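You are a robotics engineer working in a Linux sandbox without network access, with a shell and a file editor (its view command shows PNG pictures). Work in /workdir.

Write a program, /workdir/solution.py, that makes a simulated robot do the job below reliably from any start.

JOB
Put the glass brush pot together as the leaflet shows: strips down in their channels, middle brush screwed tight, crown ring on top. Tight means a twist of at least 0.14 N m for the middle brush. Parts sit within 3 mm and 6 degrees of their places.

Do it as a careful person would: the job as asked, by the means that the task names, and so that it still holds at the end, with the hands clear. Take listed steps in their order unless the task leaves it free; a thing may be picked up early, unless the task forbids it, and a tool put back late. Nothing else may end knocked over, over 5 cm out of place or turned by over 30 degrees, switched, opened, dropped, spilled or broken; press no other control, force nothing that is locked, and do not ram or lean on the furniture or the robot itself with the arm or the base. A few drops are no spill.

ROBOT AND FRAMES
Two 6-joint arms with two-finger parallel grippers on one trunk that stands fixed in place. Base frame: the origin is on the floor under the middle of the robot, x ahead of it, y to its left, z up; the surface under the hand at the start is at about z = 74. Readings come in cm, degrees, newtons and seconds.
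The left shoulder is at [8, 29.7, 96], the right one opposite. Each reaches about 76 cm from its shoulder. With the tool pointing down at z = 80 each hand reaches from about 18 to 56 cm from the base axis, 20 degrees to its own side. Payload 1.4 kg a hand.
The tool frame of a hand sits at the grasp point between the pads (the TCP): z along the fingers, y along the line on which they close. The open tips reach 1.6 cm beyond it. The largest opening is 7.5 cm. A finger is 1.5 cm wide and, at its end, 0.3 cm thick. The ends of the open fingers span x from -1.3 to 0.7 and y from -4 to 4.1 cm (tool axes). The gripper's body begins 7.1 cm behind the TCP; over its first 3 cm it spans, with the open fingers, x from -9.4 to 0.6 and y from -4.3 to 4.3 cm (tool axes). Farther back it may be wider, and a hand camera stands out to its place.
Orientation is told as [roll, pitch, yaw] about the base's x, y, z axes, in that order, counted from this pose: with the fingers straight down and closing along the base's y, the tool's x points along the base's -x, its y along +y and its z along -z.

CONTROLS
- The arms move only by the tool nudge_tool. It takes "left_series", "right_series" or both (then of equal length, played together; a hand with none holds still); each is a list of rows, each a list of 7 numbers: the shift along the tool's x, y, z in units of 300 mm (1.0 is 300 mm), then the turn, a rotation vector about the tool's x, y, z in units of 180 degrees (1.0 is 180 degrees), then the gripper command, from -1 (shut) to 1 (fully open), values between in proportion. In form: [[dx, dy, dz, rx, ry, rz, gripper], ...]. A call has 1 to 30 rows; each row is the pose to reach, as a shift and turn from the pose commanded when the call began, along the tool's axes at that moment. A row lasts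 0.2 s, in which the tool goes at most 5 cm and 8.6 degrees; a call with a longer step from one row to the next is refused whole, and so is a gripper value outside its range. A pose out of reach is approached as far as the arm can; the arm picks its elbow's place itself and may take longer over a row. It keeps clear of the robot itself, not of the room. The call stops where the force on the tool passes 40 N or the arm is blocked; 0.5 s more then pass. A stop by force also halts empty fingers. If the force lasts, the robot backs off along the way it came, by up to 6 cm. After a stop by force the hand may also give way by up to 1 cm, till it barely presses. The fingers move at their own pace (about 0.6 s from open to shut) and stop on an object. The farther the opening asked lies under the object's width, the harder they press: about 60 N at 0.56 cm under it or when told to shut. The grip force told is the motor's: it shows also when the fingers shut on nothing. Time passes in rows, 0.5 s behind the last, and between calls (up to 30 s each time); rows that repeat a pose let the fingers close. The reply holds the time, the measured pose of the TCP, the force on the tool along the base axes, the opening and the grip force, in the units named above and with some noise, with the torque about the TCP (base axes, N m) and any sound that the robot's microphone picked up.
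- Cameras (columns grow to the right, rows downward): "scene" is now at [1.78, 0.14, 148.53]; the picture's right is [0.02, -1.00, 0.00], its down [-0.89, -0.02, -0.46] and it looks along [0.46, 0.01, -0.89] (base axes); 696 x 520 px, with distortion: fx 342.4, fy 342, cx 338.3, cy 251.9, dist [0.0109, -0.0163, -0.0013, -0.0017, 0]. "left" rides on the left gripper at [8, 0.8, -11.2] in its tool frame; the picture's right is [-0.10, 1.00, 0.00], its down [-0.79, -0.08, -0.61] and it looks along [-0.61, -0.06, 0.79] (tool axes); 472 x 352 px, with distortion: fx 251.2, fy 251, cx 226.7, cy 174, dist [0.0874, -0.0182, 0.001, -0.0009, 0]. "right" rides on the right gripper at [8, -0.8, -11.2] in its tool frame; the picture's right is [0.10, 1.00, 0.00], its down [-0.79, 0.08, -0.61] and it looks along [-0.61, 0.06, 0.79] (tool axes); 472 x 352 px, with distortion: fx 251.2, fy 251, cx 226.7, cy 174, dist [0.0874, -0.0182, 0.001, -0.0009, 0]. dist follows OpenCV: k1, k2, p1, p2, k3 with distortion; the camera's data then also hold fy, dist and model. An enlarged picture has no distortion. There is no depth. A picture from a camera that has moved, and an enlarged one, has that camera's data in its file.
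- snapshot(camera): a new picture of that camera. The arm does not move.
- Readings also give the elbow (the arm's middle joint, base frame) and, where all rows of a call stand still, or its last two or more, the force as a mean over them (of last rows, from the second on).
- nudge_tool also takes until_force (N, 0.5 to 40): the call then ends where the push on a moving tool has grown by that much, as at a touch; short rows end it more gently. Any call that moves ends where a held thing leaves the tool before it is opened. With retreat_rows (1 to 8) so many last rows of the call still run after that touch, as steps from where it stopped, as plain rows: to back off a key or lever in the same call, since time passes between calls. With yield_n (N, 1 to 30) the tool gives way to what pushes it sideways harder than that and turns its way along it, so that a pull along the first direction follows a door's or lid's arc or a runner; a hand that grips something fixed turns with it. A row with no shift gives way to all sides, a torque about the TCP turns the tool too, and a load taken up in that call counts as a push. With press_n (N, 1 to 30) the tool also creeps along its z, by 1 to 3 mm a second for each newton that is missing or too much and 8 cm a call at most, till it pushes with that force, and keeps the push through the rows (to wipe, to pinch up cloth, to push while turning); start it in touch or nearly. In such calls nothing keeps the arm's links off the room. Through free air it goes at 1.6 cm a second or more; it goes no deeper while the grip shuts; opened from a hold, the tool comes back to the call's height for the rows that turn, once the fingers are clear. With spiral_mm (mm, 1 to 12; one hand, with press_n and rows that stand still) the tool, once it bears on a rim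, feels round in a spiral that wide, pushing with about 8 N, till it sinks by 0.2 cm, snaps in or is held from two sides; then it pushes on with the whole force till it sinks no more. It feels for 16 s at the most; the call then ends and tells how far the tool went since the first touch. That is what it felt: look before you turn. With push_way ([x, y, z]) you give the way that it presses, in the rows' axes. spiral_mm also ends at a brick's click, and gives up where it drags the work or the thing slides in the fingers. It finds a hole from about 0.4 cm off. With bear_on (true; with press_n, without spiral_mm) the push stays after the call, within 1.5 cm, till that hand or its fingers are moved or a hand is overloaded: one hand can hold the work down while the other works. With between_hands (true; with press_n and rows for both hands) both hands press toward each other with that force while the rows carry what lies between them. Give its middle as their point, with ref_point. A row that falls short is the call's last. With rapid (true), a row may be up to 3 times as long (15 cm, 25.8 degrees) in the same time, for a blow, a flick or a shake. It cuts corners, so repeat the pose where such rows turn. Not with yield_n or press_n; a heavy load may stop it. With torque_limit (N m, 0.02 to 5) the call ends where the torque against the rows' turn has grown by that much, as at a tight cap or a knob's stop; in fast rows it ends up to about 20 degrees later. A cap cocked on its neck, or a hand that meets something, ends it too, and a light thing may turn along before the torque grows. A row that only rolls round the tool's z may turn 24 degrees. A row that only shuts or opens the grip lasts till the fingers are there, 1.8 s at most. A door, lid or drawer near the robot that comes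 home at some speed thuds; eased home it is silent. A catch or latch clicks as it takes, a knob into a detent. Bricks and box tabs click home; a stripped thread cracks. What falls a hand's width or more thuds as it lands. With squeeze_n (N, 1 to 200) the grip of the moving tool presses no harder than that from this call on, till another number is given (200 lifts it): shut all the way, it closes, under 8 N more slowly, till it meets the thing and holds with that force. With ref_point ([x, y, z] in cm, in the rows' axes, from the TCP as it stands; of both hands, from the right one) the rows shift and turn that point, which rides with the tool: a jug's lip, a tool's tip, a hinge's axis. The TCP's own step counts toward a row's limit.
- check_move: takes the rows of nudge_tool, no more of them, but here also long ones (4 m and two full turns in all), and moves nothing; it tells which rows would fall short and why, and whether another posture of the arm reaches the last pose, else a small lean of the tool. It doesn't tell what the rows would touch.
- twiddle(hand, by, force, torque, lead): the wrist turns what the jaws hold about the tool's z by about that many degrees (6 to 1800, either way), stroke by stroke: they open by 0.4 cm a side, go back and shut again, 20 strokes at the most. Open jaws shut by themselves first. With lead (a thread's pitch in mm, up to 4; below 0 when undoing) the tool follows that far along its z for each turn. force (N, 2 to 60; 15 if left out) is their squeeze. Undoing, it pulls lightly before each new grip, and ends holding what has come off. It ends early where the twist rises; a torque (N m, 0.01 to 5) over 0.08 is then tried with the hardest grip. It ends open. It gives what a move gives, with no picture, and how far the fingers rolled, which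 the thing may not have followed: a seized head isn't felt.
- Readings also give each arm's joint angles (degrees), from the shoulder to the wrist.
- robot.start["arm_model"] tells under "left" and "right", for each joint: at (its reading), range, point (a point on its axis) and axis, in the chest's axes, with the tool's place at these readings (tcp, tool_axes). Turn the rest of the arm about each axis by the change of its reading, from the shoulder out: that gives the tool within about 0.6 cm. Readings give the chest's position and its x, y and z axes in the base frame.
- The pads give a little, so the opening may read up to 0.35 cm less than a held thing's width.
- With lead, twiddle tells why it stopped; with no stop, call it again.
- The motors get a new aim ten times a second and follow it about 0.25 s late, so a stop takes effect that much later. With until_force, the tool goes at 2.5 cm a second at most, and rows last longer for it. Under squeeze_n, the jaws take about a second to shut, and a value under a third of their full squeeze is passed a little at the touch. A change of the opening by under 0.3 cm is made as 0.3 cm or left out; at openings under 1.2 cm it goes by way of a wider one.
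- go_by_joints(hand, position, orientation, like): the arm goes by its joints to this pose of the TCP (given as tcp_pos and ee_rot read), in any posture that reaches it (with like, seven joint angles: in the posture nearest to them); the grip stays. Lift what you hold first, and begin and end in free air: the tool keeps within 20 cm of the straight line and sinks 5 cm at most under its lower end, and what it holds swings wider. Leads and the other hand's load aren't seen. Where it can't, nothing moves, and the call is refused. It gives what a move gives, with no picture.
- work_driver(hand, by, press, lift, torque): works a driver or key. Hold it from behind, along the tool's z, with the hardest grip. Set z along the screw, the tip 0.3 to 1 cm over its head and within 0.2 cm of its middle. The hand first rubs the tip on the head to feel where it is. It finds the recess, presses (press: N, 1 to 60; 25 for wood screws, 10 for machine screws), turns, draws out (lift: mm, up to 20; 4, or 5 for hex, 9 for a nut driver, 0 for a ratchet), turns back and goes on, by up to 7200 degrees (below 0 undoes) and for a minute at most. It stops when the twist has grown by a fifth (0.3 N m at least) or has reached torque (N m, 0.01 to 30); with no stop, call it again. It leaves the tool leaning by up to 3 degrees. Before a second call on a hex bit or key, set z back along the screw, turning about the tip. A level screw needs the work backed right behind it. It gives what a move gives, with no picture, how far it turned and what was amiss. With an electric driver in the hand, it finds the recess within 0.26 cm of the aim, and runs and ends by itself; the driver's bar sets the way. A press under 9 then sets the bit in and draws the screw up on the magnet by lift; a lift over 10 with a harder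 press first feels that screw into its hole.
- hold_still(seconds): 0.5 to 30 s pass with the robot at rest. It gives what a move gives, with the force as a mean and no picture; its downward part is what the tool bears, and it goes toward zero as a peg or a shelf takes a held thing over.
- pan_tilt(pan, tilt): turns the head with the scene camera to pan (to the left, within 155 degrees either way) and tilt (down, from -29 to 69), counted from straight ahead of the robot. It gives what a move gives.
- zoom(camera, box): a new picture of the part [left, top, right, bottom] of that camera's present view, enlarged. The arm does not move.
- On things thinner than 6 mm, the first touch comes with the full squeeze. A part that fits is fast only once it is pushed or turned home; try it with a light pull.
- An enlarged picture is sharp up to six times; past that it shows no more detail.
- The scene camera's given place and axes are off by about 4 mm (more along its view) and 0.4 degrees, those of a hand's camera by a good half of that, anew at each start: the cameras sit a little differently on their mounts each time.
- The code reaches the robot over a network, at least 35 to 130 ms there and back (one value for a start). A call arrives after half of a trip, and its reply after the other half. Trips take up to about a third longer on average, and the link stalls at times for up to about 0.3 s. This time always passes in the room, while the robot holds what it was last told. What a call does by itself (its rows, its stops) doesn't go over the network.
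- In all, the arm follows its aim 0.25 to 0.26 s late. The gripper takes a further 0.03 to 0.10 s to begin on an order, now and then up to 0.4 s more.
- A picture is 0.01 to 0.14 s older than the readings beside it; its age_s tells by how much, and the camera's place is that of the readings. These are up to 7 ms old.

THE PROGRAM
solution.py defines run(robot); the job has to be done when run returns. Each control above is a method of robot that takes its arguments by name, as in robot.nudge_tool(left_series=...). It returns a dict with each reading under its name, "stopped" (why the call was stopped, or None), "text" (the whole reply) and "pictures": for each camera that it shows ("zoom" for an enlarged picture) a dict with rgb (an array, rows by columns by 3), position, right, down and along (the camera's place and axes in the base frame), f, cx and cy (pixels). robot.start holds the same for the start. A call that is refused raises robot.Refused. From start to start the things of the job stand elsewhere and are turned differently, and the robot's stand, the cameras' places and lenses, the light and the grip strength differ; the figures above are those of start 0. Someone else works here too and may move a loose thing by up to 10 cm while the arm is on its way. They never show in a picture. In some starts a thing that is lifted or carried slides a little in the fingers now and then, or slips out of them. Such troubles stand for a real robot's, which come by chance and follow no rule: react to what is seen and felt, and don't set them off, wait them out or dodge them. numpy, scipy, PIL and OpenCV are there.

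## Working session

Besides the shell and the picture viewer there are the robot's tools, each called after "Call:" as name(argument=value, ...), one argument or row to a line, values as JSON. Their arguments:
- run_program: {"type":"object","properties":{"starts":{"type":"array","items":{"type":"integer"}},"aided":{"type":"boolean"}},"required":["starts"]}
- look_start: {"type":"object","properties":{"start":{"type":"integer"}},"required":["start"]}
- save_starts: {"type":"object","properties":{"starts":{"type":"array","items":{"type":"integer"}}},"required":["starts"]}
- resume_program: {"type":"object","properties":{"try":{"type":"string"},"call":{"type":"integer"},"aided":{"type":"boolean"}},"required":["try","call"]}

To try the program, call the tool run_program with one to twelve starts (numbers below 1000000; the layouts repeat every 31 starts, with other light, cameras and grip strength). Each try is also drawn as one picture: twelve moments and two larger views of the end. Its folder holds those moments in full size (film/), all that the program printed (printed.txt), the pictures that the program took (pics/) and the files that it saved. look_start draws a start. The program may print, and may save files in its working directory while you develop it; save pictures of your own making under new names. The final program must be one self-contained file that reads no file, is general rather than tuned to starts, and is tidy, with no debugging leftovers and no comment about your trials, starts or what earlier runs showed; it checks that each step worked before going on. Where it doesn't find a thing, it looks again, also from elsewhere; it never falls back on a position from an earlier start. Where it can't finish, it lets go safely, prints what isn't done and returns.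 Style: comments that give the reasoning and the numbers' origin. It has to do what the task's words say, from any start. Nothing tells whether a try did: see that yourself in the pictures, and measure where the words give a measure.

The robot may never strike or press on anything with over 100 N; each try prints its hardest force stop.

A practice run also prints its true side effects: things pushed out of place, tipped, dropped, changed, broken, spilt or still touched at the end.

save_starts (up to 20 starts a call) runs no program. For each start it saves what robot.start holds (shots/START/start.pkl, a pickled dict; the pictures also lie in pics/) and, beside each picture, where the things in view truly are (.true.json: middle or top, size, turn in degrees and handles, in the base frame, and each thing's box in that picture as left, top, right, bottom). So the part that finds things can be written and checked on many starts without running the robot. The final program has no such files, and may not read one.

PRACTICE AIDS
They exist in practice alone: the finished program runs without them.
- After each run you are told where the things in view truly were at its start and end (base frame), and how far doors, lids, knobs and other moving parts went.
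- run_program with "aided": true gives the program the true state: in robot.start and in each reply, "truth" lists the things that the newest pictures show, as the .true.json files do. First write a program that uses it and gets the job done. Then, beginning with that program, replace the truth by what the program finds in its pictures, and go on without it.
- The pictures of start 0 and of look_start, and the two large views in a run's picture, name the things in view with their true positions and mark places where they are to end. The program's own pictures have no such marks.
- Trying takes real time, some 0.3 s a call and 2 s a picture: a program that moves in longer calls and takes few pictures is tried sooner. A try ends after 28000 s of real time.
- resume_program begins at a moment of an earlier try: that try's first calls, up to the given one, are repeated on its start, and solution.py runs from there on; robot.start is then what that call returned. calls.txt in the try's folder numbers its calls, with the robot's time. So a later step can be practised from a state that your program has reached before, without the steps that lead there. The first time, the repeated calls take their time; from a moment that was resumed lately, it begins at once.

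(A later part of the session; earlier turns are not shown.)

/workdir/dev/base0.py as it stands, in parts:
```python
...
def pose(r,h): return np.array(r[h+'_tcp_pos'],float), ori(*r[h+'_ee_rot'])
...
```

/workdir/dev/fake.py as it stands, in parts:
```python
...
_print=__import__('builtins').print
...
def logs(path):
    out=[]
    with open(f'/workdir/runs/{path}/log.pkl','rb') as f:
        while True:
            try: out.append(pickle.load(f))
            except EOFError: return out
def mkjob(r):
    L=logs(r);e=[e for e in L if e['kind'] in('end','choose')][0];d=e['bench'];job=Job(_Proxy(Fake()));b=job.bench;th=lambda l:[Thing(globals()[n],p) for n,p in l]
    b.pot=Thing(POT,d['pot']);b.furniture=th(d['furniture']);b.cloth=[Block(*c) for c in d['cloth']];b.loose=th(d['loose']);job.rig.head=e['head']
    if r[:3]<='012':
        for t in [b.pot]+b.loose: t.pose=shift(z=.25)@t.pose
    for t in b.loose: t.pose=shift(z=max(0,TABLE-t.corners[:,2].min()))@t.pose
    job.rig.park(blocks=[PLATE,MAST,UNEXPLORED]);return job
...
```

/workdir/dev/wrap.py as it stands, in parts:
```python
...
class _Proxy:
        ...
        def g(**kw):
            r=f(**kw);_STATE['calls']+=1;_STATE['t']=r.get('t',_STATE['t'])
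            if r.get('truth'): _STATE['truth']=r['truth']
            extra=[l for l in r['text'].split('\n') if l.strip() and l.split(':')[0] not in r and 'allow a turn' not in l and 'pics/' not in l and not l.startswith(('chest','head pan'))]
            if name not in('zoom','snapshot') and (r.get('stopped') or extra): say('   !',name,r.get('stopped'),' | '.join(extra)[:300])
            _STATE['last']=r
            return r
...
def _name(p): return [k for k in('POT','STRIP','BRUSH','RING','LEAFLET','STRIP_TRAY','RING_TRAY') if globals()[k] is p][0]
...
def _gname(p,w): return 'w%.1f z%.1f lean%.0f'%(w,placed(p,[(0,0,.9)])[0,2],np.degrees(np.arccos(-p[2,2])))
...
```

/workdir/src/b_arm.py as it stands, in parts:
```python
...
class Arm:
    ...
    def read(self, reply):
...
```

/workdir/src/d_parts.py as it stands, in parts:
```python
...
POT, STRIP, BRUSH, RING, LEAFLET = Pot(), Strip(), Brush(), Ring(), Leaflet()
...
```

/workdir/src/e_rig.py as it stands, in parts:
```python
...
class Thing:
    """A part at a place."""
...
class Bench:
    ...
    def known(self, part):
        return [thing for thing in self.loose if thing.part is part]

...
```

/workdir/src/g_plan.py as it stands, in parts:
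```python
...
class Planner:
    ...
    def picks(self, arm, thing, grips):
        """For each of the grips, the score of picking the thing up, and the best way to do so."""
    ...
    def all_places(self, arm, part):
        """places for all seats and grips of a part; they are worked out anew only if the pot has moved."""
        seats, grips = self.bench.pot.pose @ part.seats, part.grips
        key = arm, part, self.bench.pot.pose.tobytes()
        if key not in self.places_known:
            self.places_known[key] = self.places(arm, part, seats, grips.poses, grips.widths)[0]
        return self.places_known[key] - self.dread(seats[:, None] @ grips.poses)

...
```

```bash
cd /workdir; cat src/f_survey.py
```

```text
# ---------------------------------------------------------------- calibrating and finding things

def area(near, far, right, left, top=TABLE + 4):
    return Block((near, right, TABLE), (far, left, top))


# All that the arms can reach of the table, and its two halves, which overlap by a strip's length.
TABLE_AREA, LEFT_AREA, RIGHT_AREA = area(15, 100, -68, 64), area(15, 80, -14, 64), area(15, 76, -68, 2)
# Until all things are known, the arms stay above the tallest of them, the brush on its peg.
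UNEXPLORED = area(15, 100, -75, 70, top=TABLE + 14)
# Spreads of a grasp in the tool's axes: as it comes out of a pick (a part pivots most easily about
# the line on which the fingers close), once it has been measured, and after it has slid.
GRIPPED, MEASURED, SLID = spread(0.4, (2.5, 6, 2.5)), spread(0.08, 0.6), spread((1.0, 0.4, 1.0), (4, 20, 4))


def largest_patch(mask):
    count, labels, stats, _ = cv2.connectedComponentsWithStats(cv2.morphologyEx(np.uint8(mask), cv2.MORPH_OPEN, np.ones((3, 3))))
    if count < 2:
        return np.zeros((0, 2))
    return np.argwhere(labels == 1 + stats[1:, cv2.CC_STAT_AREA].argmax())[:, ::-1]


class Surveyor:
    """Fills the bench with what the cameras find."""

    def __init__(self, rig):
        self.rig, self.bench = rig, rig.bench
        self.overviews = {}          # the head's last picture of each half of the table
        self.correction = np.eye(4)  # takes the watching camera from its reckoned pose to its true one

    def settle_in(self):
        """Find the pot and the furniture, and calibrate the head's camera and both arms on the pot."""
        rig = self.rig
        rig.park(blocks=[PLATE, MAST, UNEXPLORED])
        for pan, tilt in ((0, 58), (15, 50), (-15, 64)):
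            rig.robot.pan_tilt(pan=pan, tilt=tilt)
            rig.head = camera_pose(rig.robot.snapshot(camera="scene")["pictures"]["scene"])
            found = self.find_pot(spread((1, 1, 0.5), (0.6, 0.6, 8)))
            if found:
                break
        else:
            raise Setback("the pot isn't to be seen")
        # The pot stands level at a known height, and that corrects the camera's given pose.
        correction = turn_onto(found.pose[:3, 2], UP, rig.head[:3, 3])
        correction[Z, 3] += Pot.RIM - (correction @ found.pose)[Z, 3]
        rig.head = correction @ rig.head
        self.bench.pot, self.bench.furniture = Thing(POT, correction @ found.pose), []
        self.find_furniture()
        for arm in rig.arms:
            self.calibrate(arm)

    def find_pot(self, covariance, least=0.75):
        """Fit the rim where the largest teal patch is; None unless this share of it is borne out."""
        wide = self.rig.picture(None, TABLE_AREA.corners(), 0)
        patch = largest_patch(wide.map(tealness) > 0.5)
        if len(patch) < 500:
            return None
        x, y, _ = wide.at_height(patch.mean(0), Pot.RIM + Pot.FLOOR / 2)
        rough = shift(x, y, Pot.RIM)
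        close = self.rig.picture(None, placed(rough, POT.rim), 2.0)
        found = max((fit(POT, [close], rough @ spin(Z, turn), covariance, 1.0) for turn in range(0, 60, 12)),
                    key=lambda found: found.share)
        return found if found.share > least else None

    def rim_picture(self, camera, margin):
        picture = self.rig.picture(camera, placed(self.bench.pot.pose, POT.rim), margin)
        picture.blockers = np.vstack([self.rig.bodies(self.rig.arms)] + [
            placed_balls(thing.pose, thing.part.balls) for thing in self.bench.seated + self.bench.loose])
        return picture

    def pot_now(self, share):
        """Where the head sees the pot, if this share of its rim is near its known pose. A hidden rim tells of no change."""
        pot = self.bench.pot.pose
        found = fit(POT, [self.rim_picture(None, 2.0)], pot, spread((0.3, 0.3, 0.01), (0.02, 0.02, 3)), 0.5)
        return pot if found.tried < 150 else found.pose if found.share > share else None

    def follow_pot(self):
        """The pot is loose too: note where it stands now, with all that it holds."""
        bench, pose = self.bench, self.pot_now(0.55)
        if pose is None:
            found = self.find_pot(spread((1, 1, 0.01), (0.02, 0.02, 8)), 0.45)
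            if not found:
                return
            pose = min(found.pose @ spin(Z, np.arange(0, 360, 60)), key=lambda pose: distance(pose, bench.pot.pose)[1])
        # Less than this is the scatter of the fit.
        if np.any(np.array(distance(pose, bench.pot.pose)) > (0.08, 0.7)):
            change = pose @ inverse(bench.pot.pose)
            for thing in [bench.pot] + bench.seated:
                thing.pose = change @ thing.pose

    def find_furniture(self):
        bench = self.bench
        wide = self.rig.picture(None, TABLE_AREA.corners(), 0)
        x, y, _ = bench.pot.pose[:3, 3]
        behind = shadow(wide, [area(x + 10, x + 45, y - 30, y + 30, TABLE + 20).corners()])
        poses = Evidence(LEAFLET, [wide], [bench.covered(wide)]).hunt(behind, TABLE, 1000, 12)
        bench.furniture += [Thing(LEAFLET, pose) for pose in poses[:1]]
        for tray, side in ((STRIP_TRAY, area(22, 75, y + 10, 55)), (RING_TRAY, area(22, 75, -62, y - 10))):
            picture = self.rig.picture(None, side.corners(), 3)
            unknown = bench.covered(picture) | (picture.map(redness) > 0.5)
            for pose in Evidence(tray, [picture], [unknown]).hunt(shadow(picture, [side.corners()]), TABLE, 1500, 20)[:1]:
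                bench.furniture.append(Thing(tray, fit(tray, [picture], pose, spread((1, 1, 0.02), (0.05, 0.05, 3)), 0.8).pose))
        cloth = largest_patch((wide.map(blueness) > 0.5) & shadow(wide, [TABLE_AREA.corners()]))
        if len(cloth) > 500:
            # A heap: low at its hem, and about 9 cm high from 5 cm farther in.
            low, high = np.percentile(wide.at_height(cloth, TABLE + 1.5)[:, :2], (1.5, 98.5), axis=0)
            bench.cloth = [area(low[X] + inset, high[X] - inset, low[Y] + inset, high[Y] - inset, TABLE + height)
                           for inset, height in ((1, 2), (3, 5), (6, 9))]

    def calibrate(self, arm):
        """Look at the pot from five postures, each unlike the earlier ones."""
        rig, pot = self.rig, self.bench.pot
        blocks = self.bench.blocks() + [UNEXPLORED]
        visited = []
        while len(arm.sightings) < 5:
            if len(visited) == 10:
                raise Setback(f"the {arm.name} camera doesn't make out the pot")
            postures, _, shares = rig.viewpoints(arm, placed(pot.pose, POT.rim), (24, 40), (38, 80))
            # The first looks are the most uncertain: they keep farther off and take in more.
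            early = len(arm.sightings) < 2
            scores = 100 * shares - length(postures - arm.joints) / 3
            if visited:
                scores += length((postures[:, None] - np.array(visited)) * (1, 1, 1, 1, 1, 0.6)).min(1)
            rig.go_to_best(arm, postures, scores, 5.0 if early else 3.5, blocks)
            visited.append(arm.joints)
            self.sight_pot(arm, rig.picture(arm, pot.corners, 5.0) if early else self.rim_picture(arm, 2.5))
        rig.travel(arm, arm.parked, blocks=blocks)

    def sight_pot(self, arm, picture):
        """Fit the pot in a hand camera's picture. That calibrates the arm, and tells the camera's true pose."""
        pot, known = self.bench.pot.pose, len(arm.sightings)
        expected = pot
        if known < 2:
            patch = largest_patch(picture.map(tealness) > 0.5)
            outline = np.argwhere(shadow(picture, [self.bench.pot.corners]))[:, ::-1]
            if len(patch) < 500 or len(outline) < 500:
                return None
            expected = turn_onto(*unit(picture.rays([outline.mean(0), patch.mean(0)])), picture.eye) @ pot
        cm, degrees = (1.0, 3.0) if known < 3 else (0.5, 1.5) if known < 5 else (0.25, 0.7)
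        found = search(POT, [picture], expected, spread(cm, degrees), 1.2 * cm, 25, 0.8)
        if found.share < 0.65 or found.count < 100:
            return None
        arm.calibrate(picture, pot, found.pose, found.covariance)
        return pot @ inverse(found.pose) @ picture.pose

    def update(self, part, count):
        """See to it that the bench knows where this many loose parts of the kind lie, or as many as are seen."""
        for side in (LEFT_AREA, RIGHT_AREA)[::1 if part is STRIP else -1]:
            for _ in range(2):
                self.rig.park()
                wide = self.rig.picture(None, side.corners(), 0)
                self.forget(wide, side)
                anything = self.gather(part, count, None, wide, side)
                if len(self.bench.known(part)) >= count:
                    return
                if not anything:
                    break
        if not self.bench.known(part):
            self.scout(part)

    def forget(self, wide, side):
        """Drop the things at which the picture has changed by more than a square cm."""
        before, self.overviews[side] = self.overviews.get(side), wide
        if before is None:
            return
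        plain = ~(wide.hidden() | before.hidden())
        for thing in list(self.bench.loose):
            colour = thing.part.skins[0].colour
            changed = (abs(wide.map(colour) - before.map(colour)) > 0.6) & plain
            inside = shadow(wide, [block.corners() for block in thing.blocks])
            if (changed & inside).sum() > max(1, 0.02 * thing.part.skins[0].area) * wide.scale(thing.pose[:3, 3]) ** 2:
                self.bench.loose.remove(thing)

    def scout(self, part):
        """The plate, the pot and the cloth hide some of the table from the head: go over it with the hands' cameras."""
        rig = self.rig
        x, y, _ = self.bench.pot.pose[:3, 3]
        spots = [(26, 28), (x + 12, y + 8), (26, 0), (62, 36), (40, 52), (x + 10, y - 16), (26, -28), (50, -46)]
        for x, y in sorted(spots, key=lambda spot: (spot[1] < -5) == (part is STRIP)):
            arm, patch = rig.left if y > -5 else rig.right, area(x - 14, x + 14, y - 16, y + 16)
            rig.travel(rig.other(arm), rig.other(arm).parked)
            postures, eyes, shares = rig.viewpoints(arm, patch.corners(), (32, 48), (40, 90))
            rig.go_to_best(arm, postures, 40 * shares - length(eyes[:, :2] - (x, y)), 2.0, self.bench.blocks() + [UNEXPLORED])
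            self.gather(part, 1, arm, rig.picture(arm, patch.corners(), 6), TABLE_AREA)
            if self.bench.known(part):
                return

    def gather(self, part, count, camera, wide, side):
        """Examine all that looks like the part in a wide picture; tell whether there was anything."""
        where, covered = shadow(wide, [side.corners()]), self.bench.covered(wide)
        suspects = []
        while len(self.bench.known(part)) + len(suspects) < count:
            evidence = Evidence(part, [wide], [covered])
            poses = evidence.hunt(where, part.floor)
            if not poses or evidence.likeness(poses[0][None])[0] < part.faint:
                break
            rough = Thing(part, poses[0])
            covered = covered | shadow(wide, [block.corners() for block in rough.blocks], 1)
            suspects.append((rough, self.rig.picture(camera, rough.corners, 3.0)))
        for rough, first in suspects:
            self.examine(rough, first)
        return bool(suspects)

    def examine(self, rough, first):
        """One picture leaves depth and slant open, and a strip's ends look alike: look from other sides too."""
        rig, bench, part = self.rig, self.bench, rough.part
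        middle = placed(rough.pose, [part.middle])[0]
        arm = rig.left if middle[Y] > -3 else rig.right
        points = placed(rough.pose, np.vstack([part.balls[::3, :3], part.corners[::4]]))
        pictures, best = [first], None
        for _ in range(2):
            postures, eyes, shares = rig.viewpoints(arm, points, (28, 42), (35, 85))
            earlier = unit(np.array([picture.eye for picture in pictures]) - middle)
            apart = np.degrees(np.arccos(np.minimum(unit(eyes - middle) @ earlier.T, 1))).min(1)
            sights = np.linspace(middle, eyes, 12, axis=1)[:, 1:]
            open_view = room(bench.blocks(), np.concatenate([sights, np.zeros_like(sights[..., :1])], -1))
            scores = (60 * shares - abs(apart - 45) / 2 + 6 * np.minimum(open_view, 1.5) - length(eyes - middle) / 2
                      - abs(postures - arm.joints) @ REACH_PER_DEGREE / 15)
            rig.go_to_best(arm, postures, scores, 2.0, bench.blocks() + [UNEXPLORED])
            pictures.append(rig.picture(arm, rough.corners, 4.0))
            found = self.locate(rough, pictures)
            if found and (best is None or found.share > best.share):
                best = found
            if best and best.share > 0.8 * part.clear:
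                break
        if best:
            # The hand's camera knows best where things lie for that hand; nothing lies below the table.
            pose = best.seen[1]
            pose = shift(z=max(TABLE - placed(pose, part.corners)[:, Z].min(), 0)) @ pose
            bench.loose.append(Thing(part, pose, doubt=ramp(best.share / part.clear, 0.8, 0.3)))

    def locate(self, rough, pictures):
        part = rough.part
        evidence = Evidence(part, pictures, [self.bench.covered(picture) for picture in pictures])
        poses = evidence.hunt(shadow(pictures[0], [rough.corners]), part.floor)
        found = evidence.judge(poses, spread(0.5, (5, 5, 15)), 0.3) if poses else None
        return found if found and found.likeness > part.faint and found.share > 0.3 * part.clear else None

    def recognise(self, part, pictures, expected, covariance, without=None, slack=0.01):
        """Find a part again near where it is expected."""
        others = [block.corners() for thing in self.bench.loose + self.bench.seated
                  if thing.part is part and thing is not without for block in thing.blocks]
        evidence = Evidence(part, pictures, [picture.hidden() | shadow(picture, others) for picture in pictures])
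        poses = [expected] + evidence.around(expected, covariance)[:3]
        return evidence.judge(poses, covariance, slack, expected)

    def watch(self, arm, seat, unlike=None):
        """Take the other hand's camera to where it sees, from the side, how the arm's part meets the pot."""
        rig, part, watcher = self.rig, arm.part, self.rig.other(arm)
        entry = seat[:3, 3] + part.entry * UP
        body = part.balls[np.linspace(0, len(part.balls) - 1, 8).astype(int), :3]
        marks = np.vstack([placed(arm.tool @ arm.grasp, body), placed(self.bench.pot.pose, POT.rim[::2]), [entry] * 3])
        postures, eyes, shares = rig.viewpoints(watcher, marks, (22, 38), part.watched_from)
        holder, sights = arm.balls(arm.joints), unit(eyes - entry)
        scores = np.array([-40 * blocked(eye, marks, holder).mean() for eye in eyes]) + 60 * shares
        scores -= length(eyes - entry) / 3
        if unlike is not None:
            scores += 40 * np.minimum(length(np.cross(sights, unit(unlike - entry))), 0.85)
        elif part is STRIP:
            # Across the head's line of sight, and above all along the blade, where the slot is narrow.
            # Rather from the bristles' side: at a grazing angle the blade's back shines and loses its colour.
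            inward = sights @ seat[:3, X]
            scores += 10 * length(np.cross(sights, unit(rig.head[:3, 3] - entry))) - 25 * (inward - 0.15) ** 2
            scores -= 6 * (abs(inward + 0.17) < 0.2)
        for thing in self.bench.seated:
            scores -= 4 * np.maximum(2.5 - length(np.cross(placed(thing.pose, [(0, 0, 12.2)]) - entry, sights)), 0)
        # The holder's arm needs room on its way down too.
        lowered = arm.balls(arm.solve(shift(z=-part.entry / 2) @ arm.tool @ shift(z=-STANDOFF / 2)))
        scores -= 20 * np.maximum(5 - ball_gap(watcher.balls(postures), lowered), 0)
        # Where the pot isn't made out, the calibrated arm still tells the camera's pose to about 0.2 cm.
        # That is enough for all but the strips.
        self.correction = np.eye(4)
        for _ in range(2 if part is STRIP else 1):
            rig.go_to_best(watcher, postures, scores, 2.5, self.bench.blocks())
            picture = self.rim_picture(watcher, 1.5)
            true = self.sight_pot(watcher, picture)
            if true is not None:
                self.correction = true @ inverse(watcher.camera(watcher.joints, watcher.play))
                return
            scores -= 30 * (length(eyes - picture.eye) < 10)

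    def at_pot(self, camera, points):
        """A picture of what stands over the pot, by the watching hand or (camera is None) by the head."""
        picture = self.rig.picture(camera, points[points[:, Z] > Pot.RIM - 6], 2.0)
        picture.lowest = Pot.RIM
        if camera:
            picture.pose = self.correction @ picture.pose
        return picture

    def see_held(self, arm, doubts, earlier=()):
        """Find the arm's part over the pot; what that differs from the readings is put down to the grasp.

        The doubts are the spreads of the grasp to try in turn. Earlier pictures count too if the arm hasn't moved.
        """
        part, expected = arm.part, arm.tool @ arm.grasp
        pictures = [self.at_pot(camera, placed(expected, part.balls[:, :3])) for camera in (self.rig.other(arm), None)]
        for doubt in doubts:
            found = self.recognise(part, pictures + list(earlier), expected, carried(doubt, inverse(arm.grasp)))
            if found.share > 0.55 * part.clear:
                arm.grasp = inverse(arm.tool) @ found.pose
                return found, pictures[0]
        raise Setback(f"the {part.name} isn't where the hand should hold it")

    def measure_grasp(self, arm, seat):
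        """Look from two sides at the part that hovers over a seat: with the head or, where the hand hides it, twice."""
        self.watch(arm, seat)
        grasp = arm.grasp
        found, first = self.see_held(arm, (GRIPPED, SLID))
        # The brush's frayed outline tells too little from above, however much of it is seen.
        if found.counts[1] < 25 or arm.part is BRUSH:
            self.watch(arm, seat, unlike=first.eye)
            arm.grasp = between(grasp, arm.grasp, 0.5)
            self.see_held(arm, (GRIPPED, SLID), [first])

    def find_seated(self, part):
        """Ask the head which seats hold a part; one that sticks out or lies askew counts as loose."""
        rig, bench = self.rig, self.bench
        rig.park()
        self.follow_pot()
        picture = self.at_pot(None, placed(bench.pot.pose, tube(0, 7, 0, 4).corners()))
        bench.seated = [thing for thing in bench.seated if thing.part is not part]
        bench.loose = [thing for thing in bench.loose if not bench.in_pot(thing)]
        free = []
        for index, seat in enumerate(bench.pot.pose @ part.seats[:part.count]):
            found = search(part, [picture], seat, part.leeway, 0.5, 15, 0.85 * part.clear)
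            miss = inverse(seat) @ found.pose
            if found.share < 0.6 * part.clear or found.count < 15:
                free.append(index)
            elif length(miss[:2, 3]) < 0.3 and abs(miss[Z, 3]) < part.proud and miss[Z, Z] > np.cos(np.radians(4)):
                bench.seated.append(Thing(part, found.pose))
            else:
                free.append(index)
                bench.loose.append(Thing(part, found.pose))
        return free
```

```bash
cd /workdir; cut -c1-220 runs/018_start8/trace.txt | head -60; echo; grep -n -A40 "SEATS strip \[\]" runs/018_start18/trace.txt | cut -c1-260
```

```text
[13 t18 r64 c7]   POT NOT SEEN left
[21 t31 r96 c12]   POT NOT SEEN left
[23 t34 r105 c14]   POT NOT SEEN left
[25 t39 r118 c16]   POT NOT SEEN left
[27 t43 r130 c18]   POT NOT SEEN left
[29 t48 r145 c20]   POT NOT SEEN left
[29 t48 r145 c20] PRINT Setback: the left camera doesn't make out the pot.
[39 t60 r187 c25]   POT NOT SEEN left
[42 t66 r198 c26]   POT NOT SEEN left
[44 t70 r211 c28]   POT NOT SEEN left
[46 t74 r222 c29]   POT NOT SEEN left
[48 t77 r232 c31]   POT NOT SEEN left
[51 t83 r243 c32]   POT NOT SEEN left
[53 t86 r252 c33]   POT NOT SEEN left
[55 t89 r260 c35]   POT NOT SEEN left
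[57 t92 r269 c37]   POT NOT SEEN left
[59 t95 r276 c38]   POT NOT SEEN left
[59 t95 r276 c38] PRINT Setback: the left camera doesn't make out the pot.
[69 t108 r310 c42]   POT NOT SEEN left
[72 t114 r319 c44]   POT NOT SEEN left
[74 t117 r329 c45]   POT NOT SEEN left
[76 t120 r338 c47]   POT NOT SEEN left
[78 t123 r344 c48]   POT NOT SEEN left
[80 t127 r352 c49]   POT NOT SEEN left
[82 t130 r359 c51]   POT NOT SEEN left
[84 t133 r368 c53]   POT NOT SEEN left
[86 t137 r374 c54]   POT NOT SEEN left
[88 t140 r382 c56]   POT NOT SEEN left
[88 t140 r382 c56] PRINT Setback: the left camera doesn't make out the pot.
[99 t154 r415 c60]   POT NOT SEEN left
[102 t160 r426 c61]   POT NOT SEEN left
[104 t163 r432 c62]   POT NOT SEEN left
[106 t166 r438 c64]   POT NOT SEEN left
[108 t170 r446 c65]   POT NOT SEEN left
[110 t173 r451 c67]   POT NOT SEEN left
[112 t176 r458 c68]   POT NOT SEEN left
[114 t179 r463 c69]   POT NOT SEEN left
[116 t182 r469 c71]   POT NOT SEEN left
[118 t185 r475 c72]   POT NOT SEEN left
[118 t185 r475 c72] PRINT Setback: the left camera doesn't make out the pot.
[120 t190 r482 c72] PRINT Not done: strips down in their channels; middle brush on its post; middle brush tight; crown ring on top.
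[120 t190 r482 c72] done

302:[562 t827 r1855 c217] SEATS strip [] 0.97/30/-0.04 1.00/32/-0.09 0.91/32/0.02 1.00/32/-0.04 0.97/30/-0.11 0.91/30/-0.10
303-[564 t831 r1860 c217]   pot now [-0.02  0.01  0.  ] [-0.  -0.   0.1] share 0.72 tried 258.00
304-[565 t831 r1862 c217] SEATS middle brush [0] 0.06/6/0.96
305-[570 t837 r1877 c221] located BRUSH [ 48.47 -34.37  76.33] z [ 1.    0.07 -0.  ] x [ 0.   -0.04 -1.  ] share 0.66 like 62.60
306-[575 t846 r1894 c224] located BRUSH [ 48.46 -34.36  76.38] z [ 1.    0.07 -0.  ] x [ 0.01 -0.12 -0.99] share 0.75 like 61.12
307-[580 t855 r1912 c228] located BRUSH [ 48.45 -34.35  76.38] z [ 1.    0.07 -0.01] x [ 0.   -0.1  -0.99] share 0.63 like 62.03
308-[585 t863 r1928 c231] located BRUSH [ 48.38 -34.29  76.51] z [ 1.    0.07 -0.01] x [-0.01 -0.07 -1.  ] share 0.66 like 61.46
309-[585 t863 r1928 c231] PRINT No middle brush is to be found within reach.
310-[586 t866 r1932 c231] PRINT Not done: middle brush on its post; middle brush tight; crown ring on top.
311-[586 t866 r1932 c231] done
```

```bash
cd /workdir; cat src/b_arm.py; cat src/e_rig.py
```

```text
# ---------------------------------------------------------------- the arms

# Link lengths and joint ranges are those of robot.start["arm_model"], with both arms' angles
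# counted the same way round and zero where the upper arm stands upright and the tool points down.
UPPER_ARM, FOREARM, WRIST_DROP = 26.4, (24.5, 0.0, 6.0), 7.4
TOOL_DOWN = np.diag([-1.0, 1.0, -1.0, 1.0])
TCP_FROM_WRIST = np.array([4.4, 0.0, 16.63])
JOINT_LOW = np.array([-100.0, -88.0, -88.0, -178.0, -88.0, -118.0])
JOINT_HIGH = np.array([100.0, 118.0, 85.0, -2.0, 88.0, 118.0])
REACH_PER_DEGREE = np.array([1.0, 0.9, 0.7, 0.5, 0.45, 0.25])  # cm that each joint moves the hand at most
OPEN = 7.5       # largest opening
PLAY = 0.13      # the first joint truly lags its reading by about this much, either way
FINGERTIP = 1.6  # how far the tips reach beyond the TCP

# The hand as balls, in tool axes, measured on side views of it. A finger is a triangular plate
# with its straight edge at x = 0.65, 0.3 thick at the tip and 2.4 at its root; y counts from its pad.
FINGER = np.vstack([
    beads((0.4, 0.2, 1.35), (-0.3, 0.2, 1.35), 0.25, 3),
    beads((0.4, 0.25, 0.85), (-0.8, 0.25, 0.85), 0.28, 4),
    beads((0.35, 0.3, 0.2), (-1.4, 0.3, 0.2), 0.33, 4),
    beads((0.3, 0.35, -0.55), (-2.1, 0.35, -0.55), 0.4, 4),
    beads((0.2, 0.45, -1.4), (-2.8, 0.45, -1.4), 0.5, 4),
    beads((0.0, 0.7, -2.6), (-3.7, 0.7, -2.6), 0.75, 4),
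    beads((-0.3, 1.0, -4.1), (-5.2, 1.0, -4.1), 1.05, 4),
    beads((-0.5, 1.25, -6.3), (-8.5, 1.25, -6.3), 1.4, 5)])
PALM = np.vstack([beads((-0.7, y, -8.3), (-8.3, y, -8.3), 1.55, 4) for y in (-3.0, 0.0, 3.0)] + [
    beads((-4.4, 0, -12.0), (-4.4, 0, -16.0), 3.2, 2),
    beads((-0.5, 0, -12.2), (6.0, 0, -12.2), 1.0, 5),  # the camera's stalk
    [(8.5, 0, -12.2, 2.4), (-8.5, 0, -10.2, 1.8)]])
LINKS = (beads((0, 0, 5), (0, 0, UPPER_ARM), 4.8, 4),
         beads((5, 0, 6), (22, 0, 6), 4.2, 4),
         np.array([(0, 0, 0, 4.6), (4.5, 0, -2.5, 4.0), (5.5, 0, -7.4, 4.4)]))


def hand_balls(opening):
    finger = FINGER + np.multiply.outer(opening, [[0, 0.5, 0, 0]])
    return np.concatenate([finger, finger * [1, -1, 1, 1], np.broadcast_to(PALM, np.shape(opening) + PALM.shape)], -2)


def own_gap(balls):
    """Gap between an arm's hand and its upper arm and elbow, whose balls are a centimetre too big there."""
    return ball_gap(balls[..., :6, :], balls[..., 11:, :]) + 1


def link_poses(joints):
    """Upper arm, forearm, wrist and tool in the frame of the arm's foot."""
    q = np.moveaxis(joints, -1, 0)
    upper = spin(Z, q[0]) @ shift(x=2.0) @ spin(Y, q[1])
    fore = upper @ shift(z=UPPER_ARM) @ spin(Y, q[2])
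    wrist = fore @ shift(*FOREARM) @ spin(Y, q[3])
    tool = wrist @ shift(z=-WRIST_DROP) @ spin(X, q[4]) @ spin(Z, q[5]) @ TOOL_DOWN @ shift(*TCP_FROM_WRIST)
    return upper, fore, wrist, tool


def joints_for(tool):
    """Inverse of link_poses, elbow up (the only posture that the ranges allow); NaN out of reach."""
    x, y, z = np.moveaxis(tool[..., :3, 3] - tool[..., :3, :3] @ TCP_FROM_WRIST, -1, 0)
    swing = np.arctan2(y, x)
    rest = spin(Z, -np.degrees(swing)) @ tool @ TOOL_DOWN
    pitch = (np.arctan2(rest[..., 0, 2], rest[..., 2, 2]) + 4.2) % (2 * np.pi) - 4.2
    lean = np.arcsin(np.clip(-rest[..., 1, 2], -1, 1))
    roll = np.arctan2(rest[..., 1, 0], rest[..., 1, 1])
    out = np.hypot(x, y) - 2.0 + WRIST_DROP * np.sin(pitch)
    up = z + WRIST_DROP * np.cos(pitch)
    forearm = length(FOREARM)
    cosine = (out ** 2 + up ** 2 - UPPER_ARM ** 2 - forearm ** 2) / (2 * UPPER_ARM * forearm)
    bend = np.arccos(np.where(abs(cosine) < 1, cosine, np.nan))
    shoulder = np.arctan2(out, up) - np.arctan2(forearm * np.sin(bend), UPPER_ARM + forearm * cosine)
    elbow = bend - np.arctan2(FOREARM[0], FOREARM[2])
    return np.degrees(np.stack([swing, shoulder, elbow, pitch - shoulder - elbow, lean, roll], -1))


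def joint_room(joints):
    """Degrees left to the nearest end of a range; the stretched elbow (-76) counts as one."""
    room = np.minimum(joints - JOINT_LOW, JOINT_HIGH - joints).min(-1)
    return np.nan_to_num(np.minimum(room, (joints[..., 2] + 76) / 3), nan=-90.0)


class Arm:
    """One arm: what it reads, what it was told, and where it truly is."""

    # What calibration solves for, with the sizes that the robot's description lets one expect:
    # joint zeros, the camera's mount, the arm's foot, sag of the three lifting joints per cm of
    # lever, and the play in the first joint (the only one that gravity doesn't hold to one side).
    ERRORS = np.r_[0.8, 0.8, 1.0, 3.0, 3.0, 3.5, [0.25] * 3, [0.005] * 3, [0.45] * 3, 0.014, 0.014, 0.006,
                   0.01, 0.01, 0.03, 0.08]

    def __init__(self, name, start):
        self.name = name
        self.side = 1 if name == "left" else -1
        self.foot = shift(6.0, 30.0 * self.side, 96.0)
        self.errors = np.zeros(len(self.ERRORS))
        self.sightings = []
        self.joints = None
        self.play = 0.0                 # -1 .. 1: the side of its play that the first joint lies on
        self.read(start)
        self.aim = self.joints.copy()   # the commanded joints; no reading tells them
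        self.opening = OPEN             # commanded
        self.part = self.grasp = None   # the part held, and its pose in the tool's frame
        self.engaged = False            # the fingers are round something, or on their way to it
        self.mount = inverse(self.as_read(self.joints)) @ camera_pose(start["pictures"][name])

    @property
    def parked(self):
        """Swung outward and drawn in, the arm hides nothing of the table from the head.

        With a part, which might slip, it stays well over the table and leaves only the pot in view.
        """
        swing, *rest = (6, 10, 5, -35, 0, 0) if self.part else (50, -15, 10, -20, 0, 0)
        return np.array([swing * self.side, *rest], float)

    def read(self, reply):
        turn = Rotation.from_euler("xyz", reply[self.name + "_ee_rot"], degrees=True).as_matrix()
        joints = joints_for(inverse(self.foot) @ frame(turn, reply[self.name + "_tcp_pos"]) @ TOOL_DOWN)
        if self.joints is not None:
            self.play = np.clip(self.play + (joints[0] - self.joints[0]) / PLAY, -1, 1)
        self.joints = joints
        self.force = np.array(reply[self.name + "_contact_force"])
        self.torque = np.array(reply[self.name + "_wrist_torque"])
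        self.gap = reply[self.name + "_finger_gap"]

    def as_read(self, joints):
        return self.foot @ link_poses(joints)[3]

    def true_joints(self, joints, errors, play):
        true = joints + errors[:6]
        pitch = np.radians(np.cumsum(true[..., 1:4], -1))
        hand = -15 * np.sin(pitch[..., 2])
        fore = hand / 2 + FOREARM[0] * np.cos(pitch[..., 1])
        whole = fore + UPPER_ARM * np.sin(pitch[..., 0])
        true[..., 1:4] += errors[18:21] * np.stack([whole, fore, hand], -1)
        true[..., 0] -= (PLAY + errors[21]) * play
        return true

    def links(self, joints, play=0.0, errors=None):
        errors = self.errors if errors is None else errors
        foot = self.foot @ from_twist(errors[12:18])
        return [foot @ link for link in link_poses(self.true_joints(joints, errors, play))]

    @property
    def tool(self):
        return self.links(self.joints, self.play)[3]

    def camera(self, joints, play=0.0, errors=None):
        errors = self.errors if errors is None else errors
        return self.links(joints, play, errors)[3] @ self.mount @ from_twist(errors[6:12])

    def solve(self, tool, play=0.0):
        """The joint readings at which the tool truly has this pose."""
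        true = joints_for(inverse(self.foot @ from_twist(self.errors[12:18])) @ tool)
        guess = true - self.errors[:6]
        return guess + true - self.true_joints(guess, self.errors, play)

    def balls(self, joints, opening=None, load=None):
        """The arm as balls; load is more balls in the tool's frame."""
        hand = hand_balls(self.gap if opening is None else opening)
        bodies = LINKS + (hand if load is None else np.vstack([hand, load]),)
        return np.concatenate([placed_balls(*pair) for pair in zip(self.links(joints), bodies)], -2)

    @property
    def load(self):
        return None if self.part is None else placed_balls(self.grasp, self.part.balls)

    def calibrate(self, picture, pot, seen, covariance):
        """Take in one more sighting of the pot by the hand's camera, and solve for the errors anew."""
        # The floor is what this model of the arm leaves unexplained.
        weight = np.linalg.cholesky(np.linalg.inv(covariance + spread(0.05, 0.1))).T
        self.sightings.append((picture.joints, picture.play, inverse(picture.pose) @ seen, weight, pot))
        joints, plays, views, weights, pots = map(np.array, zip(*self.sightings))

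        def misfit(scaled):
            miss = to_twist(inverse(pots) @ self.camera(joints, plays, scaled * self.ERRORS) @ views)
            miss = (weights @ miss[..., None])[..., 0]
            # Softened beyond three deviations, so that one false fit can't bend the whole.
            return np.r_[(miss / (1 + (length(miss)[:, None] / 6) ** 2) ** 0.25).ravel(), scaled]

        answer = least_squares(misfit, self.errors / self.ERRORS)
        self.errors = answer.x * self.ERRORS


# ---------------------------------------------------------------- what stands where

PLATE = Block((-20, -41, 60), (16.5, 41, 89.3))  # the robot's own, on which its arms stand
MAST = tube(-5, 5, 89, 160)


class Thing:
    """A part at a place."""

    def __init__(self, part, pose, doubt=0.0):
        self.part, self.pose = part, pose
        self.doubt = doubt   # 0 to 1: how poorly the pictures bore the pose out

    @property
    def blocks(self):
        return [block.at(self.pose) for block in self.part.blocks]

    @property
    def corners(self):
        return placed(self.pose, self.part.corners)


class Bench:
    """All that is known of the table."""

    def __init__(self):
        self.pot = None
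        self.furniture = []  # trays and leaflet
        self.cloth = []      # blocks
        self.loose = []
        self.seated = []

    def blocks(self, without=None, loose=True):
        things = ([self.pot] if self.pot else []) + self.furniture + self.seated + self.loose * loose
        return [PLATE, MAST] + self.cloth + [b for thing in things if thing is not without for b in thing.blocks]

    def known(self, part):
        return [thing for thing in self.loose if thing.part is part]

    def in_pot(self, thing):
        return length((placed(thing.pose, [thing.part.middle])[0] - self.pot.pose[:3, 3])[:2]) < 7.8

    def covered(self, picture, without=None):
        """The pixels in which nothing new is to be looked for."""
        bodies = [PLATE.corners(), self.pot.corners]
        for thing in self.furniture:
            bodies += [block.at(thing.pose).corners() for block in getattr(thing.part, "fittings", thing.part.blocks)]
        for thing in self.loose + self.seated:
            if thing is not without:
                bodies += [block.corners() for block in thing.blocks]
        return shadow(picture, bodies, 1) | picture.hidden()


# ---------------------------------------------------------------- moving and looking

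class Rig:
    """The robot: its cameras, and the moves of its arms."""

    def __init__(self, robot, bench):
        self.robot, self.bench = robot, bench
        self.left, self.right = self.arms = Arm("left", robot.start), Arm("right", robot.start)
        self.lenses = robot.start["pictures"]
        self.balances = {name: white_balance(lens["rgb"]) for name, lens in self.lenses.items()}
        self.head = camera_pose(self.lenses["scene"])
        self.random = np.random.default_rng(0)

    def other(self, arm):
        return self.right if arm is self.left else self.left

    def bodies(self, arms):
        return np.vstack([arm.balls(arm.joints, load=arm.load) for arm in arms])

    def picture(self, arm, points, margin):
        """An enlarged picture of the points, by the arm's camera or (arm is None) the head's."""
        name, pose = (arm.name, arm.camera(arm.joints, arm.play)) if arm else ("scene", self.head)
        lens = self.lenses[name]
        size = np.array(np.shape(lens["rgb"])[1::-1])
        local = placed(inverse(pose), points)
        depth = np.maximum(local[:, 2:], 3)
        flat = np.clip(np.vstack([local[:, :2] - margin, local[:, :2] + margin]) / np.vstack([depth, depth]), -1.1, 1.1)
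        square = (flat ** 2).sum(1, keepdims=True)
        pixels = flat * (1 + lens["dist"][0] * square + lens["dist"][1] * square ** 2) * lens["f"]
        pixels = np.clip(pixels + (lens["cx"], lens["cy"]), 0, size)
        half = size * np.clip((np.ptp(pixels, axis=0) / size).max(), 1 / 6, 1) / 2
        middle = np.clip((pixels.min(0) + pixels.max(0)) / 2, half, size - half)
        box = [int(value) for value in np.r_[middle - half, middle + half]]
        data = self.robot.zoom(camera=name, box=box)["pictures"]["zoom"]
        picture = Picture(data, pose, self.balances[name], np.vstack([a.balls(a.joints) for a in self.arms]))
        if arm:
            picture.joints, picture.play = arm.joints, arm.play
        return picture

    def send(self, arm, path, **options):
        """Follow a path of joint angles in one call, and tell why it stopped early, if it did."""
        if np.isnan(path).any():
            raise Setback("the way is out of reach")
        twists = to_twist(inverse(arm.as_read(arm.aim)) @ arm.as_read(np.asarray(path)))
        grip = 2 * arm.opening / OPEN - 1
        rows = [[*(twist[:3] / 30), *(twist[3:] / np.pi), grip] for twist in twists]
        try:
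            reply = self.robot.nudge_tool(**{arm.name + "_series": np.round(rows, 6).tolist()}, **options)
        except self.robot.Refused as why:
            raise Setback(f"a move was refused ({why})") from why
        for each in self.arms:
            each.read(reply)
        # After a stop the robot takes back its command to where the hand is.
        arm.aim = arm.joints.copy() if reply["stopped"] else np.array(path[-1])
        for each in self.arms:
            # Nothing that is held here is thinner than a strip's blade, 0.4.
            if each.part and each.gap < 0.2:
                part, each.part = each.part, None
                raise Setback(f"the {part.name} slipped out of the {each.name} hand")
        return reply["stopped"]

    def glide(self, arm, way, pace, **options):
        """Go along a way (joints for shares from 0 to 1), at most pace cm and twice as many degrees a row."""
        poses = arm.as_read(way(np.linspace(0, 1, 21)))
        cm, degrees = distance(poses[:-1], poses[1:])
        if np.isnan(cm).any():
            raise Setback("the way is out of reach")
        if pace > 4:
            options["rapid"] = True
        # The first and the last two rows are shorter, so that the soft arm doesn't swing.
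        steps = np.r_[1 / 3, 2 / 3, np.ones(max(int(20 * max(cm.max(), degrees.max() / 2) / pace) - 1, 0)), 2 / 3, 1 / 3]
        path = way(np.cumsum(steps) / steps.sum())
        # A call takes 30 rows, and a rotation vector tells no more than half a turn.
        for piece in np.array_split(path, max(len(path) // 30, int(degrees.sum() / 170)) + 1):
            stopped = self.send(arm, piece, **options)
            if stopped:
                return stopped
        return None

    def line(self, arm, tool, pace=2.0, **options):
        """Straight to a true pose of the tool, keeping up the lead that the command has over the joints."""
        start, lead = arm.links(arm.joints)[3], arm.aim - arm.joints
        return self.glide(arm, lambda shares: arm.solve(between(start, tool, shares)) + lead, pace, **options)

    def reach(self, arm, tool, tolerance, pace=2.0):
        """Go straight there, and then lead the soft joints on till the readings have arrived.

        The tolerance (cm) holds along the axes, and at the origin, of the held part or else of the tool.
        """
        stopped = self.line(arm, tool, pace)
        spot = arm.grasp if arm.part else np.eye(4)
        # Friction leaves some millimetres, and sag up to a centimetre; a hand that stays farther off has met something.
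        for most in (2.0, 1.0, 0.7, 0.7, 0.7, 0.7):
            miss = to_twist(inverse(tool @ spot) @ arm.tool @ spot)
            if stopped or length(miss[:3]) > most:
                raise Setback(f"the {arm.name} arm is held back")
            if (abs(miss[:3]) < tolerance).all() and np.degrees(length(miss[3:])) < 1.0:
                break
            stopped = self.steer(arm, tool)

    def steer(self, arm, tool):
        """Move the command on by most of what the readings lack: joints that stick and slip overshoot all of it."""
        return self.send(arm, [arm.aim + 0.7 * (arm.solve(tool, arm.play) - arm.joints)])

    def grip(self, arm, opening, **options):
        arm.opening = float(np.clip(opening, 0, OPEN))
        self.send(arm, [arm.aim], **options)

    def clearance(self, arm, joints, blocks):
        """For each posture, the least gap to the blocks, to the arm's own links and to the other arm."""
        balls = arm.balls(joints, max(arm.gap, arm.opening), arm.load)
        gaps = np.minimum(room(blocks, balls), own_gap(balls))
        return np.minimum(gaps, ball_gap(balls, self.bodies([self.other(arm)])))

    def travel(self, arm, goal, margin=2.5, blocks=None):
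        """Go to a posture round all obstacles, in legs that are straight in the joints."""
        blocks = self.bench.blocks() if blocks is None else blocks
        for stop in self.route(arm, goal, margin, blocks):
            start = arm.aim.copy()
            stopped = self.glide(arm, lambda shares: start + np.outer(shares, stop - start), 4 if arm.part else 8)
            if stopped:
                raise Setback(f"the {arm.name} arm was stopped on its way ({stopped})")
            # Where the robot bends a row round itself, its command parts from the aim without a word.
            # In free air the joints come to rest about the command, so they draw the aim back to it.
            arm.aim += 0.5 * (arm.joints - arm.aim)

    def route(self, arm, goal, margin, blocks):
        """The shortest way over a net of postures, whose legs are tested only when they are needed."""
        ends = np.array([arm.joints, goal])
        if abs(ends[0] - ends[1]).max() < 0.5:
            return []

        def gaps(joints):
            return self.clearance(arm, joints, blocks)

        # An end may lie nearer to things than the margin; the gap asked for then grows from there.
        end_gaps, end_tools = gaps(ends) - 0.15, arm.as_read(ends)

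        def is_clear(joints):
            cm, degrees = distance(end_tools[:, None], arm.as_read(joints))
            return gaps(joints) >= np.minimum((end_gaps[:, None] + 0.12 * cm + 0.02 * degrees).min(0), margin)

        def leg_is_clear(a, b):
            return is_clear(np.linspace(a, b, int(abs(a - b) @ REACH_PER_DEGREE / 2.5) + 3)).all()

        if leg_is_clear(*ends):
            return [goal]
        # The net grows, and at last half the margin has to do.
        for count, margin in ((40, margin), (150, margin), (100, margin / 2)):
            steps = self.random.normal(0, 4, (count, 1, 3)) + self.random.uniform(0, 16, (count, 1, 1)) * UP
            near = joints_for(inverse(arm.foot) @ shift(*np.moveaxis(steps, -1, 0)) @ end_tools).reshape(-1, 6)
            mixed = ends[0] + self.random.random((2 * count, 6)) * (ends[1] - ends[0])
            nodes = np.vstack([near, mixed + self.random.normal((0, -15, -10, 0, 0, 0), 22, mixed.shape)])
            nodes = nodes[joint_room(nodes) > 3]
            nodes = np.vstack([ends, nodes[is_clear(nodes)]])
            costs = length((nodes[:, None] - nodes) * REACH_PER_DEGREE) + 6
            costs[0, 1] = costs[1, 0] = np.inf
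            passed = set()
            for _ in range(2 * count):
                before, way = dijkstra(costs, indices=1, return_predecessors=True)[1], [0]
                while way[-1] not in (1, -9999):
                    way.append(before[way[-1]])
                if way[-1] != 1:
                    break
                for a, b in zip(way, way[1:]):
                    if (a, b) not in passed and not leg_is_clear(nodes[a], nodes[b]):
                        costs[a, b] = costs[b, a] = np.inf
                        break
                    passed.add((a, b))
                else:
                    return nodes[way[1:]]
        raise Setback(f"no free way for the {arm.name} arm")

    def park(self, margin=2.5, blocks=None):
        # The hand that is farther out on its own side goes first, and leaves room for the other.
        for arm in sorted(self.arms, key=lambda arm: -arm.side * arm.tool[Y, 3]):
            self.travel(arm, arm.parked, margin, blocks)

    def viewpoints(self, arm, points, cm, elevation):
        """Random postures from which the arm's camera sees most of the points past its own fingers.

        Gives the postures, the camera's places and the share of the points seen.
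        """
        def draw(low, high):
            return self.random.uniform(low, high, 5000)

        cameras = (shift(*points.mean(0)) @ spin(Z, draw(0, 360)) @ spin(Y, 90 + draw(*elevation)) @ shift(z=-draw(*cm))
                   @ spin(Z, draw(0, 360)) @ spin(X, draw(-22, 0)) @ spin(Y, draw(-20, 20)))
        joints = arm.solve(cameras @ inverse(arm.mount))
        reached = joint_room(joints) > 5
        joints, cameras = joints[reached], cameras[reached]
        local = placed(inverse(cameras), points)
        # The picture reaches 41 degrees to the sides and 33 up and down.
        seen = (abs(local[..., :2]) < local[..., 2:] * (0.82, 0.62)).all(-1)
        fingers = placed_balls(inverse(arm.mount), hand_balls(arm.gap))
        seen &= ~blocked(np.zeros(3), local.reshape(-1, 3), fingers).reshape(seen.shape)
        shares = seen.mean(1)
        good = shares > 0.75 * shares.max(initial=1e-3)
        return joints[good], cameras[good, :3, 3], shares[good]

    def go_to_best(self, arm, postures, scores, margin, blocks, in_view=None):
        """Go to the best posture that is in the clear and leaves the head its view of some points."""
        postures = postures[np.argsort(-scores)[:250]]
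        postures = postures[self.clearance(arm, postures, blocks) > margin]
        if in_view is not None:
            hiding = [blocked(self.head[:3, 3], in_view, balls + [0, 0, 0, 0.5]).any() for balls in arm.balls(postures)]
            postures = postures[np.argsort(hiding, kind="stable")]
        for posture in postures[:3]:
            try:
                self.route(arm, posture, margin, blocks)
            except Setback:
                continue
            return self.travel(arm, posture, margin, blocks)
        raise Setback(f"the {arm.name} camera finds no place to look from")
```

```bash
cd /workdir; cat > dev/t_brush.py <<'EOF'
import sys
__name__='x';exec(open('/workdir/dev/fake.py').read())
def job_at(r,part,k=0):
    job=mkjob(r);e=[e for e in logs(r) if e['kind']=='choose' and e['part']==part][k];d=e['bench'];b=job.bench;th=lambda l:[Thing(globals()[n],p) for n,p in l]
    b.pot=Thing(POT,d['pot']);b.loose=th(d['loose']);b.seated=th(d['seated']);job.planner.mishaps=e['mishaps']
    for a,s in zip(job.rig.arms,e['arms']): a.errors=s['errors']
    return job
if len(sys.argv)>1 and sys.argv[0].endswith('t_brush.py'):
  for r in sys.argv[1:]:
    job=job_at(r,'BRUSH');p=job.planner;t=job.bench.known(BRUSH)[0];g=BRUSH.grips
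    _print(r,t.pose[:3,3],t.pose[:3,2],[(_name(f.part),f.pose[:2,3]) for f in job.bench.furniture])
    for arm in job.rig.arms:
        s,h=p.picks(arm,t,g);o=p.all_places(arm,BRUSH).max(0)
        for k in range(len(s)):
            if s[k]>-np.inf or (arm.name=='right' and o[k]>-np.inf): _print('  ',arm.name,_gname(g.poses[k],3),'pick %.1f place %.1f'%(s[k],o[k]))
EOF
./py dev/t_brush.py 018_start18
```

```text
018_start18 [ 40.85 -34.92  76.62] [ 1.    0.07 -0.01] [('LEAFLET', array([ 78.28, -29.96])), ('STRIP_TRAY', array([55.75, 23.59])), ('RING_TRAY', array([ 54.41, -48.32]))]
   right w3.0 z14.1 lean45 pick -inf place -0.1
   right w3.0 z14.3 lean45 pick -inf place 0.4
   right w3.0 z13.9 lean45 pick -inf place 2.2
   right w3.0 z14.2 lean45 pick -inf place 2.2
   right w3.0 z13.9 lean60 pick -inf place 3.0
   right w3.0 z14.1 lean60 pick -inf place 3.0
   right w3.0 z13.9 lean75 pick -inf place 3.0
   right w3.0 z14.0 lean75 pick -inf place 3.0
   right w3.0 z13.9 lean90 pick -inf place 2.6
   right w3.0 z13.9 lean90 pick -inf place 2.6
   right w3.0 z13.9 lean105 pick 7.7 place -inf
   right w3.0 z13.8 lean105 pick 6.7 place -inf
```

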